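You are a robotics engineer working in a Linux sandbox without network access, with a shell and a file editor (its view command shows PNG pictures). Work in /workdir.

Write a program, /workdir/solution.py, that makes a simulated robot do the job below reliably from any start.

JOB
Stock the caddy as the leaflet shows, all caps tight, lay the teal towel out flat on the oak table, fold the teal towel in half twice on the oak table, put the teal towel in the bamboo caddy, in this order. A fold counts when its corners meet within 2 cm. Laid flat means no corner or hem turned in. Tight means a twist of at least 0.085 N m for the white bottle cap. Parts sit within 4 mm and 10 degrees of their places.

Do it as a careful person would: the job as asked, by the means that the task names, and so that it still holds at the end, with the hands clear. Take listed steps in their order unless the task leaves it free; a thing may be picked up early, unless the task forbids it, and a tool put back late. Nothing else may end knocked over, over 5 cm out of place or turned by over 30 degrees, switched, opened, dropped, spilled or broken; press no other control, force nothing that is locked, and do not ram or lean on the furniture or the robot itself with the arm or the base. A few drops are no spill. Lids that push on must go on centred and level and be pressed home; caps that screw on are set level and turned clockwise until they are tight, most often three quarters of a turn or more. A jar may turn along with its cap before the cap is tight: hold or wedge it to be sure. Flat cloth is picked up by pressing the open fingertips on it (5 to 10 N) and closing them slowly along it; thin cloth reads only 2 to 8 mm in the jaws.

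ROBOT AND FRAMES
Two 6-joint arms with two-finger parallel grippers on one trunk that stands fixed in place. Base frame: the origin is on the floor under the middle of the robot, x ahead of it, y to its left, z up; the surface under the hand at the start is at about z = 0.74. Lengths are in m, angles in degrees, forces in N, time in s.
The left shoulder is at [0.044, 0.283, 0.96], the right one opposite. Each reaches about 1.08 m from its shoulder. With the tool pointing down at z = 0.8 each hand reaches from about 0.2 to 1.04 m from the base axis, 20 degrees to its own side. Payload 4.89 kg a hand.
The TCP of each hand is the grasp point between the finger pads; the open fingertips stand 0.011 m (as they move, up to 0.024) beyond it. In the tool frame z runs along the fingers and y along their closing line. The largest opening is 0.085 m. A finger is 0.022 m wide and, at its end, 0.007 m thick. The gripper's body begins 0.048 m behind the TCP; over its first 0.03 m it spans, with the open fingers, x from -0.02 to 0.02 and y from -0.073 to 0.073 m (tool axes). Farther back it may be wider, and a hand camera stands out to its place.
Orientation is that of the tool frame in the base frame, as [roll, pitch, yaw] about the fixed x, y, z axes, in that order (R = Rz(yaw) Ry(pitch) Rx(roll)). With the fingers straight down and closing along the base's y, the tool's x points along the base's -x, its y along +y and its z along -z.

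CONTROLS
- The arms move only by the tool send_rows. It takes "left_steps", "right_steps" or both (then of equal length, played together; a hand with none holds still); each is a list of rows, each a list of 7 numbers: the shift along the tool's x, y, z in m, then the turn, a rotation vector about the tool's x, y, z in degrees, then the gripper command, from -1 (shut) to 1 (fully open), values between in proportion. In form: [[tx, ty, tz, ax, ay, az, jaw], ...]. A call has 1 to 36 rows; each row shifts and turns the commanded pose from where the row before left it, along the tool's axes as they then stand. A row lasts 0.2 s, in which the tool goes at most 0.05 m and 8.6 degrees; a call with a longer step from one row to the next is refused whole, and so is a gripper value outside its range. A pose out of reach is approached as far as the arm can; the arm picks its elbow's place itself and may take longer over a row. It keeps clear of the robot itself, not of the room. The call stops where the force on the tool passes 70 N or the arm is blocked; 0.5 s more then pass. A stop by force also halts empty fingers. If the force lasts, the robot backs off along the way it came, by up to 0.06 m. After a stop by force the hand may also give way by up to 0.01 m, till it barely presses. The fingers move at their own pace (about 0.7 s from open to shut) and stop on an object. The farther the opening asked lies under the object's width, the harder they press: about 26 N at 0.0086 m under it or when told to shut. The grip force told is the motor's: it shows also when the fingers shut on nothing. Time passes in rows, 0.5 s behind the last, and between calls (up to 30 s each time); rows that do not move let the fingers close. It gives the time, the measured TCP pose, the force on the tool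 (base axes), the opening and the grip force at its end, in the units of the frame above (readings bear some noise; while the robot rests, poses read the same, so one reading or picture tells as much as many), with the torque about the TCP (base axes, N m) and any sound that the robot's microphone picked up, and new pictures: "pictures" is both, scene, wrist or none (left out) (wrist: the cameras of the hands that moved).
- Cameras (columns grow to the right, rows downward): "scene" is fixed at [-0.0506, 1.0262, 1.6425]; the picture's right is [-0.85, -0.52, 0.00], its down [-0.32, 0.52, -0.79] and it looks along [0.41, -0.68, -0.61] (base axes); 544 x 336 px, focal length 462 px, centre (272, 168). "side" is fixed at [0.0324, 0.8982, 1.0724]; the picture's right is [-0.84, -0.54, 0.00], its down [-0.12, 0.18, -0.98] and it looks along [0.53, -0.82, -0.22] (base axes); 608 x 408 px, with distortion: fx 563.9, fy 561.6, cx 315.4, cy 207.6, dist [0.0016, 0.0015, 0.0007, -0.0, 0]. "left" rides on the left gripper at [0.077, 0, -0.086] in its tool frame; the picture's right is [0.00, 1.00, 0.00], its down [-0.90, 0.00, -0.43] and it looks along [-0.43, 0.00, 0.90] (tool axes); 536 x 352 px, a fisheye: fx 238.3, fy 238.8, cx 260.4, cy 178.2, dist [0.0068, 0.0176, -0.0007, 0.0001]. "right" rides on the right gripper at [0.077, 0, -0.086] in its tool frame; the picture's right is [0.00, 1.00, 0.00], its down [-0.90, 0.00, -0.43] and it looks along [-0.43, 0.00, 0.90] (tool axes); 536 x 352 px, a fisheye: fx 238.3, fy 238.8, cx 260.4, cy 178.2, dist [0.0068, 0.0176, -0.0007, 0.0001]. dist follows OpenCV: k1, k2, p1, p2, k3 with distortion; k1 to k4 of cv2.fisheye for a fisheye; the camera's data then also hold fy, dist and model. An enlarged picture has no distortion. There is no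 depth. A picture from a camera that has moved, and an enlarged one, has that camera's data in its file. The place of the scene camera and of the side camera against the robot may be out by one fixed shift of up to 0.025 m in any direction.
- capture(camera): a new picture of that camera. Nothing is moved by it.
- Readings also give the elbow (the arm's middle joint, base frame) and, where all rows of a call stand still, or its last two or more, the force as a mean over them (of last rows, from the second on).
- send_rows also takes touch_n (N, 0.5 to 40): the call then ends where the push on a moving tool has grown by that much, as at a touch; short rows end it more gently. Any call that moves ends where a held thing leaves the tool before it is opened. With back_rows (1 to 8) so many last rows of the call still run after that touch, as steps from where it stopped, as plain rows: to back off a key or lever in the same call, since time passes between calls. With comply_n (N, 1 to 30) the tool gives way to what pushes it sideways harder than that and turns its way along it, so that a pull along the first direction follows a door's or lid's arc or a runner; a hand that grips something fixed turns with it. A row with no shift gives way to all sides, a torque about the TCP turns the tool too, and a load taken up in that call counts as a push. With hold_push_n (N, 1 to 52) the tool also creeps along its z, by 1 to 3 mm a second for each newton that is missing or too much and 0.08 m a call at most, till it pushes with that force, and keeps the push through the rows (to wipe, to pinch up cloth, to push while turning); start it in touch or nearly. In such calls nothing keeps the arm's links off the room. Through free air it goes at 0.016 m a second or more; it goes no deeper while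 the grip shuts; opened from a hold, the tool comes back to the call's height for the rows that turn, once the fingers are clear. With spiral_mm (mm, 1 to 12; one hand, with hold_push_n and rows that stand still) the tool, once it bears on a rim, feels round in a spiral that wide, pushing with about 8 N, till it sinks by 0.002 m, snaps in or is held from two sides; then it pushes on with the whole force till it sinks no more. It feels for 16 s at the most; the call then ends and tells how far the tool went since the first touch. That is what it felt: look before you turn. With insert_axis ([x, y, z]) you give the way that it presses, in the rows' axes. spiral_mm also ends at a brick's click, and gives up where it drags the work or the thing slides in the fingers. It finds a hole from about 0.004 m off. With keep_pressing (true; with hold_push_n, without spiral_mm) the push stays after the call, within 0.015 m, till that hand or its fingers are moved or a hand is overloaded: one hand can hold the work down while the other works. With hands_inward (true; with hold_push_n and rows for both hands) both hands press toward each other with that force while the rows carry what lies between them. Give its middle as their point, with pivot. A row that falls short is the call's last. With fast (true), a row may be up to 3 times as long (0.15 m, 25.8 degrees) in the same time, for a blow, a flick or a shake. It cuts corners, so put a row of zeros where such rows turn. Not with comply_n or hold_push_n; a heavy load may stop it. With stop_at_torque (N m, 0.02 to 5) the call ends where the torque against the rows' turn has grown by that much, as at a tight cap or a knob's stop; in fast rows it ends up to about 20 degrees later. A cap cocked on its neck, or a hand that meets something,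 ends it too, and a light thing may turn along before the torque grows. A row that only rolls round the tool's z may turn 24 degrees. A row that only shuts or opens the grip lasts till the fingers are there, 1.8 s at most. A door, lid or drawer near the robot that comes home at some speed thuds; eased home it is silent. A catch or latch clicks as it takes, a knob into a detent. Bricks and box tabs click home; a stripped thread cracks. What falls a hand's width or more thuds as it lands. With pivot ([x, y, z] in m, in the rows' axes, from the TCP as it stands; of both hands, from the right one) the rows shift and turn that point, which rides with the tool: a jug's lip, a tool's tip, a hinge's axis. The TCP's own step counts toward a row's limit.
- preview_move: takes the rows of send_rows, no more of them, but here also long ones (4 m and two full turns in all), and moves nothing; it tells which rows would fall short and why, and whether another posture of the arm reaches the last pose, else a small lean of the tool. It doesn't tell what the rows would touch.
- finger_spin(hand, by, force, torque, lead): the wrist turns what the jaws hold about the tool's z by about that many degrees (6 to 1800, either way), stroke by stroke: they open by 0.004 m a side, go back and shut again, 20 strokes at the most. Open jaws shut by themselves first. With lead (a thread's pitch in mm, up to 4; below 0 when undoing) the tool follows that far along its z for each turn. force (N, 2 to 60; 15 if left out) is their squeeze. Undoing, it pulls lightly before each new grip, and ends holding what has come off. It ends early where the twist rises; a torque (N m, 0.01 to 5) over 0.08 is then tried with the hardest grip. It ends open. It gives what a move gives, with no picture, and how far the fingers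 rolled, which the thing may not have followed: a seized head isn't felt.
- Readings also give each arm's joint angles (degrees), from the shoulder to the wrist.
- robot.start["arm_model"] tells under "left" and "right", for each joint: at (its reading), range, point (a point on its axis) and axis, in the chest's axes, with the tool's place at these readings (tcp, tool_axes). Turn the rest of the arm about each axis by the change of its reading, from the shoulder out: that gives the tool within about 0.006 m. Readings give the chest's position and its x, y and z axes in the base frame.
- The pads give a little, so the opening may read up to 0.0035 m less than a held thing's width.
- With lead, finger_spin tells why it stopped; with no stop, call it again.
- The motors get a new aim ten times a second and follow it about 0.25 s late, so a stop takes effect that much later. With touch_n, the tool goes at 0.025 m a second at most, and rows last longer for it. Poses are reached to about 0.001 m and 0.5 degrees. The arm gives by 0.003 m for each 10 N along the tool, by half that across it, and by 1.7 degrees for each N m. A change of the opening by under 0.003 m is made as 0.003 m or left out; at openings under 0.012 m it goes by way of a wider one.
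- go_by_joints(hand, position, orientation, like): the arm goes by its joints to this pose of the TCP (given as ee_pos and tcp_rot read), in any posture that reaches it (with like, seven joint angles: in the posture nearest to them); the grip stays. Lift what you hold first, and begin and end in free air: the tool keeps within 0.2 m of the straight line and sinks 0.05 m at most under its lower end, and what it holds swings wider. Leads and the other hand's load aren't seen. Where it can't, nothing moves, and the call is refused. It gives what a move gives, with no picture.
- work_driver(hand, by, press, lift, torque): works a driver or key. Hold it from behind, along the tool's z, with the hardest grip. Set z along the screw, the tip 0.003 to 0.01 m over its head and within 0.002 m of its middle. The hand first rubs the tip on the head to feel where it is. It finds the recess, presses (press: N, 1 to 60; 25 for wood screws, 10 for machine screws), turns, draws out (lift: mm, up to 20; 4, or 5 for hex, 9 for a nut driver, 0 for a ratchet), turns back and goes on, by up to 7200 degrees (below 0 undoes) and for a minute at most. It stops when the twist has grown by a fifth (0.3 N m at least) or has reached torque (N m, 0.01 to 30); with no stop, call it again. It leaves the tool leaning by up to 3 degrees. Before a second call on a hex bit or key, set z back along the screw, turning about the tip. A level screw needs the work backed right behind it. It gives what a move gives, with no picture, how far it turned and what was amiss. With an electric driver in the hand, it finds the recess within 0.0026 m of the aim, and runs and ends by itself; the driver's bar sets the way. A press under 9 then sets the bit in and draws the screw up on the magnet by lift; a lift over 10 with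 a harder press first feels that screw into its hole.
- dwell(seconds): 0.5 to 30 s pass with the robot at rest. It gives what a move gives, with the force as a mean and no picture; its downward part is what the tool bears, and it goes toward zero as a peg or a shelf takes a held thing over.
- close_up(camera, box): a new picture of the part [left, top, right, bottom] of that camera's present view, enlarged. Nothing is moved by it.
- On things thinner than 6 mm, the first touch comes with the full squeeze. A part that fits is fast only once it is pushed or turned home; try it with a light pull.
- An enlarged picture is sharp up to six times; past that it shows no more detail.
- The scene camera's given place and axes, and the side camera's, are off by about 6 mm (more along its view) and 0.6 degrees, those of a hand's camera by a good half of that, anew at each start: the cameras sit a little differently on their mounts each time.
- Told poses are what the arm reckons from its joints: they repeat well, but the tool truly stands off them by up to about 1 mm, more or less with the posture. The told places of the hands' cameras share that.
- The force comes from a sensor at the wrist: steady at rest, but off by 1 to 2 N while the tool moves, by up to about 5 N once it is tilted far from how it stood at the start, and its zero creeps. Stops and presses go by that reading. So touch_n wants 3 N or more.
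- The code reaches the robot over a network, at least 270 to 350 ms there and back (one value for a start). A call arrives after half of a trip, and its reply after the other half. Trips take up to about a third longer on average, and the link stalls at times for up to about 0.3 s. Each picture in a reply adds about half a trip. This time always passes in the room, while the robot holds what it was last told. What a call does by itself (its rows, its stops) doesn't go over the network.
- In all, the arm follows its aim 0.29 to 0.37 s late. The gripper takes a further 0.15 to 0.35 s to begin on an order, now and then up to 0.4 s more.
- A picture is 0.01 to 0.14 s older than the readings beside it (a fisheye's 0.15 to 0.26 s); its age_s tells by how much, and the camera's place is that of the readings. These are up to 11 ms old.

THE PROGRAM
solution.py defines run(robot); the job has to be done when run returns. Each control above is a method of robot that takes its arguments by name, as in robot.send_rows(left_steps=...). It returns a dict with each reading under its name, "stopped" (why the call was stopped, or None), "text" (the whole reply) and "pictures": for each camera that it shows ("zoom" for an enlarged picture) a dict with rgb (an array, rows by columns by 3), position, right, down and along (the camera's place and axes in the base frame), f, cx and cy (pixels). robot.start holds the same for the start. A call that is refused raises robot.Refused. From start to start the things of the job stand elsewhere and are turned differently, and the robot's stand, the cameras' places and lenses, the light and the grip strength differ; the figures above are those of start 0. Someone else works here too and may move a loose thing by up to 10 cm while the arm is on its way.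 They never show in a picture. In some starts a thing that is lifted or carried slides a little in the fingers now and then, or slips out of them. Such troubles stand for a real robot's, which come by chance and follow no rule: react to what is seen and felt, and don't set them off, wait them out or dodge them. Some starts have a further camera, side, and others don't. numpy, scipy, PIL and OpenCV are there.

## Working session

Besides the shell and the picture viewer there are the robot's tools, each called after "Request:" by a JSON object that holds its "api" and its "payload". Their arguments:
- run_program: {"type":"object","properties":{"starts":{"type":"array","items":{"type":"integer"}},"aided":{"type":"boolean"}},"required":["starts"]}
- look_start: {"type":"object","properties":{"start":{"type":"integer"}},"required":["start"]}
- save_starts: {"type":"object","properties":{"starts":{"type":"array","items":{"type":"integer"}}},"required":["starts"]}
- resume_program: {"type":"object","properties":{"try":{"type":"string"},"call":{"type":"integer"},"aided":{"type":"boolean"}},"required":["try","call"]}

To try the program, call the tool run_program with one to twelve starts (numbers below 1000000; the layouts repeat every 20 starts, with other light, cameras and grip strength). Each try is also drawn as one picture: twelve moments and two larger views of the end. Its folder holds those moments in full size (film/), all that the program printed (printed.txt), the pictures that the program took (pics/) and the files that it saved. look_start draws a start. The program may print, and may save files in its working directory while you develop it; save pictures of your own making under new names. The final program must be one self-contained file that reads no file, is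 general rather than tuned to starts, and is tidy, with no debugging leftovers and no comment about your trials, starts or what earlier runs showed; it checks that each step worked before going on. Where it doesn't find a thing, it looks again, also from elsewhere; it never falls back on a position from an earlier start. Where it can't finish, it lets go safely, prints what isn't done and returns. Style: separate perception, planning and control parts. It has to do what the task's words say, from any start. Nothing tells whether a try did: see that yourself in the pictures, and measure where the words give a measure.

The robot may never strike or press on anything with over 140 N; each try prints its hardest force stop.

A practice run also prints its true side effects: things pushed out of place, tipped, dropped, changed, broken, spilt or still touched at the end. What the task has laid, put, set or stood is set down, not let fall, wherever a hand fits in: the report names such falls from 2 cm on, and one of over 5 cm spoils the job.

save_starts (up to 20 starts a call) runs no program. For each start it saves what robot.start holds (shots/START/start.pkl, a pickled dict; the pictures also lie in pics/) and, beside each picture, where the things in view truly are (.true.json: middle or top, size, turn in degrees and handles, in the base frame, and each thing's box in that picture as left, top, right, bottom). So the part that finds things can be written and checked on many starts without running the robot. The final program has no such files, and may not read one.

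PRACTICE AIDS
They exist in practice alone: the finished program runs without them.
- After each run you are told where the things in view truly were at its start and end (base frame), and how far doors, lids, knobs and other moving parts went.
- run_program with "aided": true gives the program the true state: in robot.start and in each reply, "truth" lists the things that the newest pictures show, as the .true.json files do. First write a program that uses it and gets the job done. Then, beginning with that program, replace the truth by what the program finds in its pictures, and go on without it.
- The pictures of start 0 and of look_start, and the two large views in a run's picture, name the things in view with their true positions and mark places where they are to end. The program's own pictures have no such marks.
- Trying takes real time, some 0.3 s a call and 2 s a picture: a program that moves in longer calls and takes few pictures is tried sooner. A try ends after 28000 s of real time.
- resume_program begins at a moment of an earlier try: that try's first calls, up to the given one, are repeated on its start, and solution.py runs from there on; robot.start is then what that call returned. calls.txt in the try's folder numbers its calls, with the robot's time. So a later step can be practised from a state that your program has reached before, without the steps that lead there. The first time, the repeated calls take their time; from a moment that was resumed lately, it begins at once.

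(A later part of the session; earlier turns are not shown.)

View /workdir/v/a.png

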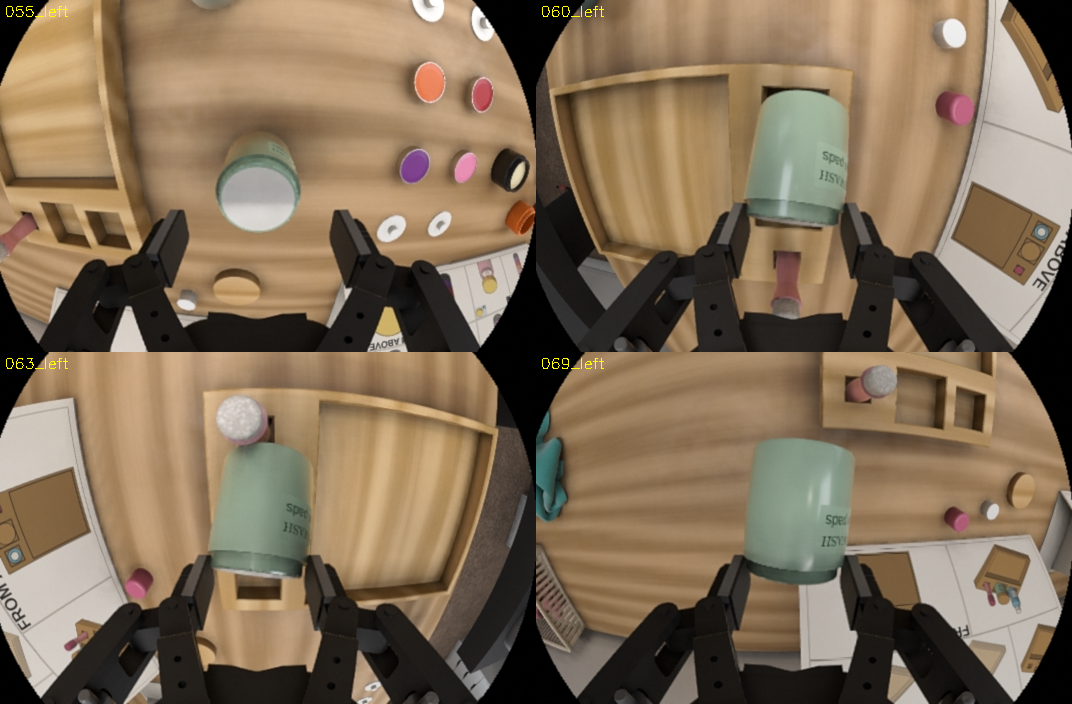

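Request:
{"api": "run_program", "payload": {"starts": [200,201,202,203,204,205,206,207]}}

```text
start 200: the program ran to its end; ended at 1551 s after 638 calls; force stops 0; side effects: none; picture: runs/065_start200/film.png
truly, at the start (base frame, m): micellar water bottle middle [0.655, 0.315, 0.791], turned -21.0 degrees; cotton pad jar middle [0.704, 0.429, 0.773], turned -92.0 degrees; face brush middle [0.652, 0.24, 0.787], turned -131.0 degrees; white bottle cap middle [0.651, 0.1, 0.749], turned -39.0 degrees; bamboo jar lid middle [0.537, 0.36, 0.747], turned -105.0 degrees; brush cover middle [0.341, 0.321, 0.753], turned -180.0 degrees; teal towel middle [0.502, -0.344, 0.758], its own corners [[0.534, -0.282, 0.743], [0.533, -0.4, 0.743], [0.441, -0.49, 0.743], [0.466, -0.247, 0.743]], 40% lying open; oak table top [0.588, 0.03, 0.74], turned -90.0 degrees; bamboo caddy top [0.388, 0.175, 0.75], turned -90.0 degrees; bamboo caddy middle [0.428, 0.175, 0.756], turned -90.0 degrees; leaflet middle [0.807, 0.152, 0.873], turned -89.0 degrees; dust cover middle [0.553, 0.545, 0.745], turned -90.0 degrees; purple colour pan middle [0.473, 0.545, 0.745], turned -90.0 degrees; orange colour pan middle [0.393, 0.545, 0.745], turned -90.0 degrees
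truly, at the end (base frame, m): micellar water bottle middle [0.534, 0.243, 0.801], turned 46.0 degrees; cotton pad jar middle [0.533, 0.175, 0.783], turned 141.0 degrees; face brush middle [0.533, 0.106, 0.797], turned 177.0 degrees; white bottle cap middle [0.534, 0.243, 0.849], turned 89.0 degrees; bamboo jar lid middle [0.533, 0.175, 0.815], turned 166.0 degrees; brush cover middle [0.533, 0.106, 0.839], turned 99.0 degrees; teal towel middle [0.385, 0.179, 0.762], its own corners [[0.317, 0.253, 0.76], [0.321, 0.247, 0.754], [0.31, 0.242, 0.772], [0.316, 0.254, 0.766]], 26% lying open; oak table top [0.588, 0.03, 0.74], turned -90.0 degrees; bamboo caddy top [0.387, 0.175, 0.75], turned -90.0 degrees; hair claw middle [0.468, -0.63, 0.792], turned -20.0 degrees; purple colour pan middle [0.473, 0.545, 0.745], turned -90.0 degrees; orange colour pan middle [0.393, 0.545, 0.745], turned -90.0 degrees; cream pot middle [0.358, -0.64, 0.785], turned -90.0 degrees; dust cover middle [0.553, 0.545, 0.745], turned -90.0 degrees; dust cover middle [0.318, 0.545, 0.745], turned -90.0 degrees; pink colour pan middle [0.473, 0.62, 0.745], turned -90.0 degrees
setback: the cap did not get tight
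setback: the corners of the folded towel in the tray lie too far apart
setback: the corners of the folded towel in the tray lie too far apart
setback: the towel is not in the fingers
setback: the corners of the second fold lie too far apart
setback: the corners of the second fold lie too far apart
setback: the corners of the second fold lie too far apart
setback: the towel is not in the fingers
done

start 201: the program ran to its end; ended at 723 s after 303 calls; force stops 0; side effects: none; picture: runs/065_start201/film.png
truly, at the start (base frame, m): micellar water bottle middle [0.674, 0.394, 0.791], turned 44.0 degrees; cotton pad jar middle [0.508, 0.339, 0.773], turned -162.0 degrees; face brush middle [0.599, 0.128, 0.787], turned 10.0 degrees; white bottle cap middle [0.445, 0.274, 0.749], turned 81.0 degrees; bamboo jar lid middle [0.63, 0.015, 0.747], turned -172.0 degrees; brush cover middle [0.594, 0.261, 0.753], turned -71.0 degrees; teal towel middle [0.587, -0.405, 0.758], its own corners [[0.606, -0.329, 0.743], [0.616, -0.456, 0.743], [0.547, -0.552, 0.77], [0.553, -0.312, 0.743]], 37% lying open; oak table top [0.588, -0.02, 0.74], turned -90.0 degrees; bamboo caddy top [0.367, 0.104, 0.75], turned -86.0 degrees; bamboo caddy middle [0.407, 0.106, 0.756], turned -86.0 degrees; leaflet middle [0.812, 0.083, 0.873], turned -90.0 degrees; yellow dish middle [0.623, -0.67, 0.751], turned -90.0 degrees; hair claw middle [0.468, -0.68, 0.792], turned -20.0 degrees; dust cover middle [0.553, 0.495, 0.745], turned -90.0 degrees
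truly, at the end (base frame, m): micellar water bottle middle [0.507, 0.18, 0.801], turned -142.0 degrees; cotton pad jar middle [0.513, 0.114, 0.783], turned 113.0 degrees; face brush middle [0.517, 0.044, 0.797], turned 14.0 degrees; white bottle cap middle [0.507, 0.18, 0.849], turned -144.0 degrees; bamboo jar lid middle [0.513, 0.114, 0.815], turned 80.0 degrees; brush cover middle [0.517, 0.044, 0.839], turned -22.0 degrees; teal towel middle [0.362, 0.106, 0.762], its own corners [[0.287, 0.167, 0.754], [0.288, 0.163, 0.772], [0.287, 0.174, 0.766], [0.286, 0.17, 0.76]], 26% lying open; oak table top [0.588, -0.02, 0.74], turned -90.0 degrees; bamboo caddy top [0.367, 0.104, 0.75], turned -86.0 degrees; purple colour pan middle [0.473, 0.495, 0.745], turned -90.0 degrees; orange colour pan middle [0.393, 0.495, 0.745], turned -90.0 degrees; dust cover middle [0.553, 0.495, 0.745], turned -90.0 degrees; pink colour pan middle [0.473, 0.57, 0.745], turned -90.0 degrees; dust cover middle [0.318, 0.495, 0.745], turned -90.0 degrees; red colour pan middle [0.393, 0.57, 0.745], turned -90.0 degrees; hair claw middle [0.468, -0.68, 0.792], turned -20.0 degrees
done

start 202: the program ran to its end; ended at 537 s after 224 calls; force stops 0; side effects: none; picture: runs/065_start202/film.png
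truly, at the start (base frame, m): micellar water bottle middle [0.416, 0.35, 0.791], turned 89.0 degrees; cotton pad jar middle [0.379, 0.436, 0.773], turned -20.0 degrees; face brush middle [0.724, 0.352, 0.787], turned -5.0 degrees; white bottle cap middle [0.469, 0.432, 0.749], turned 93.0 degrees; bamboo jar lid middle [0.606, 0.446, 0.747], turned 156.0 degrees; brush cover middle [0.667, 0.223, 0.753], turned -99.0 degrees; teal towel middle [0.608, -0.428, 0.761], its own corners [[0.632, -0.336, 0.743], [0.667, -0.448, 0.743], [0.651, -0.488, 0.754], [0.538, -0.365, 0.743]], 34% lying open; oak table top [0.638, 0.03, 0.74], turned -90.0 degrees; bamboo caddy top [0.438, 0.175, 0.75], turned -90.0 degrees; bamboo caddy middle [0.478, 0.175, 0.756], turned -90.0 degrees; leaflet middle [0.864, 0.184, 0.873], turned -90.0 degrees; dust cover middle [0.603, 0.545, 0.745], turned -90.0 degrees; purple colour pan middle [0.523, 0.545, 0.745], turned -90.0 degrees; orange colour pan middle [0.443, 0.545, 0.745], turned -90.0 degrees; dust cover middle [0.603, 0.62, 0.745], turned -90.0 degrees; pink colour pan middle [0.523, 0.62, 0.745], turned -90.0 degrees
truly, at the end (base frame, m): micellar water bottle middle [0.584, 0.24, 0.801], turned 46.0 degrees; cotton pad jar middle [0.583, 0.175, 0.783], turned 93.0 degrees; face brush middle [0.583, 0.105, 0.797], turned -5.0 degrees; white bottle cap middle [0.584, 0.24, 0.849], turned 148.0 degrees; bamboo jar lid middle [0.583, 0.175, 0.815], turned 66.0 degrees; brush cover middle [0.583, 0.105, 0.839], turned -129.0 degrees; teal towel middle [0.435, 0.175, 0.763], its own corners [[0.368, 0.248, 0.753], [0.368, 0.247, 0.773], [0.374, 0.256, 0.763], [0.374, 0.255, 0.758]], 26% lying open; oak table top [0.638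, 0.03, 0.74], turned -90.0 degrees; bamboo caddy top [0.438, 0.175, 0.75], turned -90.0 degrees; hair claw middle [0.518, -0.63, 0.792], turned -20.0 degrees; cream pot middle [0.408, -0.64, 0.785], turned -90.0 degrees; orange colour pan middle [0.443, 0.545, 0.745], turned -90.0 degrees; purple colour pan middle [0.523, 0.545, 0.745], turned -90.0 degrees; dust cover middle [0.368, 0.545, 0.745], turned -90.0 degrees; red colour pan middle [0.443, 0.62, 0.745], turned -90.0 degrees; dust cover middle [0.603, 0.545, 0.745], turned -90.0 degrees
done

start 203: the program ran to its end; ended at 1400 s after 566 calls; force stops 0; side effects: none; picture: runs/065_start203/film.png
truly, at the start (base frame, m): micellar water bottle middle [0.475, 0.453, 0.791], turned 126.0 degrees; cotton pad jar middle [0.624, 0.426, 0.773], turned -106.0 degrees; face brush middle [0.73, 0.29, 0.787], turned -58.0 degrees; white bottle cap middle [0.554, 0.438, 0.749], turned 43.0 degrees; bamboo jar lid middle [0.716, 0.421, 0.747], turned -23.0 degrees; brush cover middle [0.73, 0.145, 0.753], turned -118.0 degrees; teal towel middle [0.629, -0.336, 0.759], its own corners [[0.657, -0.256, 0.743], [0.651, -0.38, 0.743], [0.59, -0.483, 0.765], [0.593, -0.241, 0.743]], 36% lying open; oak table top [0.688, 0.08, 0.74], turned -90.0 degrees; bamboo caddy top [0.488, 0.225, 0.75], turned -90.0 degrees; bamboo caddy middle [0.528, 0.225, 0.756], turned -90.0 degrees; orange colour pan middle [0.493, 0.595, 0.745], turned -90.0 degrees; purple colour pan middle [0.573, 0.595, 0.745], turned -90.0 degrees; dust cover middle [0.418, 0.595, 0.745], turned -90.0 degrees; dust cover middle [0.653, 0.595, 0.745], turned -90.0 degrees
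truly, at the end (base frame, m): micellar water bottle middle [0.635, 0.291, 0.801], turned -174.0 degrees; cotton pad jar middle [0.634, 0.225, 0.783], turned 164.0 degrees; face brush middle [0.633, 0.155, 0.797], turned -59.0 degrees; white bottle cap middle [0.635, 0.291, 0.849], turned -161.0 degrees; bamboo jar lid middle [0.634, 0.225, 0.815], turned 67.0 degrees; brush cover middle [0.633, 0.155, 0.839], turned -156.0 degrees; teal towel middle [0.487, 0.227, 0.762], its own corners [[0.417, 0.297, 0.753], [0.418, 0.294, 0.77], [0.421, 0.305, 0.766], [0.423, 0.304, 0.76]], 26% lying open; oak table top [0.688, 0.08, 0.74], turned -90.0 degrees; bamboo caddy top [0.488, 0.225, 0.75], turned -90.0 degrees; cream pot middle [0.458, -0.59, 0.785], turned -90.0 degrees; hair claw middle [0.568, -0.58, 0.792], turned -20.0 degrees; folded blue shorts middle [0.519, -0.645, 0.764], turned -89.0 degrees; orange colour pan middle [0.493, 0.595, 0.745], turned -90.0 degrees; dust cover middle [0.418, 0.595, 0.745], turned -90.0 degrees; folded purple shorts middle [0.511, -0.648, 0.748], turned -91.0 degrees; bamboo caddy middle [0.528, 0.225, 0.756], turned -90.0 degrees
setback: the folded towel in the tray is not neat
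setback: the towel is not in the fingers
done

start 204: the program ran to its end; ended at 669 s after 280 calls; force stops 0; side effects: none; picture: runs/065_start204/film.png
truly, at the start (base frame, m): micellar water bottle middle [0.486, 0.394, 0.791], turned 164.0 degrees; cotton pad jar middle [0.496, 0.274, 0.773], turned -118.0 degrees; face brush middle [0.57, 0.281, 0.787], turned 118.0 degrees; white bottle cap middle [0.371, 0.276, 0.749], turned 45.0 degrees; bamboo jar lid middle [0.586, 0.38, 0.747], turned -142.0 degrees; brush cover middle [0.674, 0.131, 0.753], turned -154.0 degrees; teal towel middle [0.573, -0.402, 0.759], its own corners [[0.589, -0.326, 0.743], [0.619, -0.45, 0.743], [0.557, -0.569, 0.745], [0.522, -0.328, 0.743]], 40% lying open; oak table top [0.638, -0.02, 0.74], turned -90.0 degrees; bamboo caddy top [0.5, 0.017, 0.75], turned -6.0 degrees; bamboo caddy middle [0.505, 0.057, 0.756], turned -6.0 degrees; purple colour pan middle [0.523, 0.495, 0.745], turned -90.0 degrees; dust cover middle [0.603, 0.495, 0.745], turned -90.0 degrees; orange colour pan middle [0.443, 0.495, 0.745], turned -90.0 degrees; dust cover middle [0.368, 0.495, 0.745], turned -90.0 degrees; pink colour pan middle [0.523, 0.57, 0.745], turned -90.0 degrees; dust cover middle [0.603, 0.57, 0.745], turned -90.0 degrees
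truly, at the end (base frame, m): micellar water bottle middle [0.45, 0.167, 0.801], turned 131.0 degrees; cotton pad jar middle [0.515, 0.161, 0.783], turned -123.0 degrees; face brush middle [0.585, 0.154, 0.797], turned 113.0 degrees; white bottle cap middle [0.45, 0.167, 0.849], turned -162.0 degrees; bamboo jar lid middle [0.515, 0.161, 0.815], turned -147.0 degrees; brush cover middle [0.585, 0.154, 0.839], turned 171.0 degrees; teal towel middle [0.497, 0.017, 0.762], its own corners [[0.42, -0.043, 0.753], [0.42, -0.042, 0.771], [0.414, -0.038, 0.764], [0.413, -0.038, 0.758]], 26% lying open; oak table top [0.638, -0.02, 0.74], turned -90.0 degrees; bamboo caddy top [0.5, 0.017, 0.75], turned -6.0 degrees; orange colour pan middle [0.443, 0.495, 0.745], turned -90.0 degrees; purple colour pan middle [0.523, 0.495, 0.745], turned -90.0 degrees; dust cover middle [0.368, 0.495, 0.745], turned -90.0 degrees; red colour pan middle [0.443, 0.57, 0.745], turned -90.0 degrees; pink colour pan middle [0.523, 0.57, 0.745], turned -90.0 degrees; dust cover middle [0.603, 0.495, 0.745], turned -90.0 degrees; hair claw middle [0.518, -0.68, 0.792], turned -20.0 degrees
done

start 205: the program ran to its end; ended at 540 s after 228 calls; force stops 0; side effects: none; picture: runs/065_start205/film.png
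truly, at the start (base frame, m): micellar water bottle middle [0.377, 0.39, 0.791], turned 171.0 degrees; cotton pad jar middle [0.51, 0.424, 0.773], turned -108.0 degrees; face brush middle [0.613, 0.329, 0.787], turned -102.0 degrees; white bottle cap middle [0.5, 0.315, 0.749], turned 42.0 degrees; bamboo jar lid middle [0.664, -0.049, 0.747], turned -80.0 degrees; brush cover middle [0.683, 0.15, 0.753], turned -74.0 degrees; teal towel middle [0.604, -0.447, 0.759], its own corners [[0.627, -0.363, 0.743], [0.642, -0.499, 0.743], [0.638, -0.561, 0.76], [0.57, -0.37, 0.743]], 32% lying open; oak table top [0.638, -0.02, 0.74], turned -90.0 degrees; bamboo caddy top [0.438, 0.125, 0.75], turned -90.0 degrees; bamboo caddy middle [0.478, 0.125, 0.756], turned -90.0 degrees; leaflet middle [0.866, 0.135, 0.873], turned -88.0 degrees; purple colour pan middle [0.523, 0.495, 0.745], turned -90.0 degrees; orange colour pan middle [0.443, 0.495, 0.745], turned -90.0 degrees; dust cover middle [0.603, 0.495, 0.745], turned -90.0 degrees
truly, at the end (base frame, m): micellar water bottle middle [0.582, 0.191, 0.801], turned -107.0 degrees; cotton pad jar middle [0.584, 0.124, 0.783], turned 132.0 degrees; face brush middle [0.583, 0.055, 0.797], turned -102.0 degrees; white bottle cap middle [0.582, 0.191, 0.849], turned -140.0 degrees; bamboo jar lid middle [0.584, 0.124, 0.815], turned 10.0 degrees; brush cover middle [0.583, 0.055, 0.839], turned -89.0 degrees; teal towel middle [0.436, 0.126, 0.762], its own corners [[0.368, 0.196, 0.753], [0.366, 0.192, 0.772], [0.369, 0.203, 0.764], [0.371, 0.202, 0.758]], 25% lying open; oak table top [0.638, -0.02, 0.74], turned -90.0 degrees; bamboo caddy top [0.438, 0.125, 0.75], turned -90.0 degrees; orange colour pan middle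 [0.443, 0.495, 0.745], turned -90.0 degrees; purple colour pan middle [0.523, 0.495, 0.745], turned -90.0 degrees; dust cover middle [0.368, 0.495, 0.745], turned -90.0 degrees; red colour pan middle [0.443, 0.57, 0.745], turned -90.0 degrees; pink colour pan middle [0.523, 0.57, 0.745], turned -90.0 degrees; dust cover middle [0.603, 0.495, 0.745], turned -90.0 degrees; dust cover middle [0.368, 0.57, 0.745], turned -90.0 degrees
done

start 206: the program ran to its end; ended at 579 s after 263 calls; force stops 0; side effects: none; picture: runs/065_start206/film.png
truly, at the start (base frame, m): micellar water bottle middle [0.606, 0.348, 0.791], turned -39.0 degrees; cotton pad jar middle [0.464, 0.365, 0.773], turned 171.0 degrees; face brush middle [0.625, 0.256, 0.787], turned 60.0 degrees; white bottle cap middle [0.576, 0.431, 0.749], turned -61.0 degrees; bamboo jar lid middle [0.339, 0.449, 0.747], turned 106.0 degrees; brush cover middle [0.624, 0.157, 0.753], turned -166.0 degrees; teal towel middle [0.564, -0.401, 0.76], its own corners [[0.588, -0.311, 0.745], [0.612, -0.447, 0.743], [0.567, -0.538, 0.784], [0.474, -0.309, 0.743]], 39% lying open; oak table top [0.588, 0.03, 0.74], turned -90.0 degrees; bamboo caddy top [0.388, 0.175, 0.75], turned -90.0 degrees; bamboo caddy middle [0.428, 0.175, 0.756], turned -90.0 degrees; dust cover middle [0.553, 0.545, 0.745], turned -90.0 degrees; leaflet middle [0.784, 0.086, 0.873], turned -93.0 degrees; purple colour pan middle [0.473, 0.545, 0.745], turned -90.0 degrees; dust cover middle [0.553, 0.62, 0.745], turned -90.0 degrees; orange colour pan middle [0.393, 0.545, 0.745], turned -90.0 degrees; pink colour pan middle [0.473, 0.62, 0.745], turned -90.0 degrees
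truly, at the end (base frame, m): micellar water bottle middle [0.532, 0.242, 0.801], turned -142.0 degrees; cotton pad jar middle [0.534, 0.176, 0.783], turned -99.0 degrees; face brush middle [0.534, 0.105, 0.797], turned 90.0 degrees; white bottle cap middle [0.532, 0.242, 0.849], turned 106.0 degrees; bamboo jar lid middle [0.534, 0.176, 0.815], turned 8.0 degrees; brush cover middle [0.534, 0.105, 0.839], turned -158.0 degrees; teal towel middle [0.386, 0.177, 0.762], its own corners [[0.312, 0.245, 0.753], [0.316, 0.244, 0.77], [0.32, 0.252, 0.764], [0.317, 0.252, 0.758]], 26% lying open; oak table top [0.588, 0.03, 0.74], turned -90.0 degrees; bamboo caddy top [0.388, 0.175, 0.75], turned -90.0 degrees; hair claw middle [0.468, -0.63, 0.792], turned -20.0 degrees; purple colour pan middle [0.473, 0.545, 0.745], turned -90.0 degrees; orange colour pan middle [0.393, 0.545, 0.745], turned -90.0 degrees; cream pot middle [0.358, -0.64, 0.785], turned -90.0 degrees; dust cover middle [0.553, 0.545, 0.745], turned -90.0 degrees; dust cover middle [0.318, 0.545, 0.745], turned -90.0 degrees; pink colour pan middle [0.473, 0.62, 0.745], turned -90.0 degrees
setback: the caddy was not found
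done

start 207: the program ran to its end; ended at 732 s after 304 calls; force stops 0; side effects: none; picture: runs/065_start207/film.png
truly, at the start (base frame, m): micellar water bottle middle [0.408, 0.305, 0.791], turned -96.0 degrees; cotton pad jar middle [0.523, 0.337, 0.773], turned 180.0 degrees; face brush middle [0.493, -0.061, 0.787], turned -169.0 degrees; white bottle cap middle [0.627, 0.257, 0.749], turned 180.0 degrees; bamboo jar lid middle [0.311, 0.314, 0.747], turned -150.0 degrees; brush cover middle [0.482, 0.412, 0.753], turned 77.0 degrees; teal towel middle [0.58, -0.429, 0.758], its own corners [[0.595, -0.346, 0.743], [0.63, -0.472, 0.742], [0.569, -0.591, 0.758], [0.541, -0.359, 0.743]], 39% lying open; oak table top [0.588, -0.02, 0.74], turned -90.0 degrees; bamboo caddy top [0.388, 0.125, 0.75], turned -90.0 degrees; leaflet middle [0.78, 0.205, 0.873], turned -95.0 degrees; bamboo caddy middle [0.428, 0.125, 0.756], turned -90.0 degrees; dust cover middle [0.553, 0.495, 0.745], turned -90.0 degrees; purple colour pan middle [0.473, 0.495, 0.745], turned -90.0 degrees; orange colour pan middle [0.393, 0.495, 0.745], turned -90.0 degrees; dust cover middle [0.553, 0.57, 0.745], turned -90.0 degrees; pink colour pan middle [0.473, 0.57, 0.745], turned -90.0 degrees
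truly, at the end (base frame, m): micellar water bottle middle [0.532, 0.193, 0.801], turned -64.0 degrees; cotton pad jar middle [0.533, 0.125, 0.783], turned 90.0 degrees; face brush middle [0.534, 0.056, 0.797], turned -170.0 degrees; white bottle cap middle [0.532, 0.193, 0.849], turned -51.0 degrees; bamboo jar lid middle [0.534, 0.125, 0.816], turned -42.0 degrees; brush cover middle [0.534, 0.056, 0.839], turned 75.0 degrees; teal towel middle [0.387, 0.134, 0.762], its own corners [[0.32, 0.199, 0.753], [0.325, 0.203, 0.77], [0.322, 0.217, 0.762], [0.324, 0.215, 0.756]], 27% lying open; oak table top [0.588, -0.02, 0.74], turned -90.0 degrees; bamboo caddy top [0.388, 0.125, 0.75], turned -90.0 degrees; purple colour pan middle [0.473, 0.495, 0.745], turned -90.0 degrees; orange colour pan middle [0.393, 0.495, 0.745], turned -90.0 degrees; dust cover middle [0.553, 0.495, 0.745], turned -90.0 degrees; pink colour pan middle [0.473, 0.57, 0.745], turned -90.0 degrees; dust cover middle [0.318, 0.495, 0.745], turned -90.0 degrees; red colour pan middle [0.393, 0.57, 0.745], turned -90.0 degrees; hair claw middle [0.468, -0.68, 0.792], turned -20.0 degrees
done
```

```bash
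cd /workdir; cmp solution.py runs/065_start207/solution.py && cmp solution.py runs/064_start208/solution.py && echo "same as tested"
```

```text
same as tested
```

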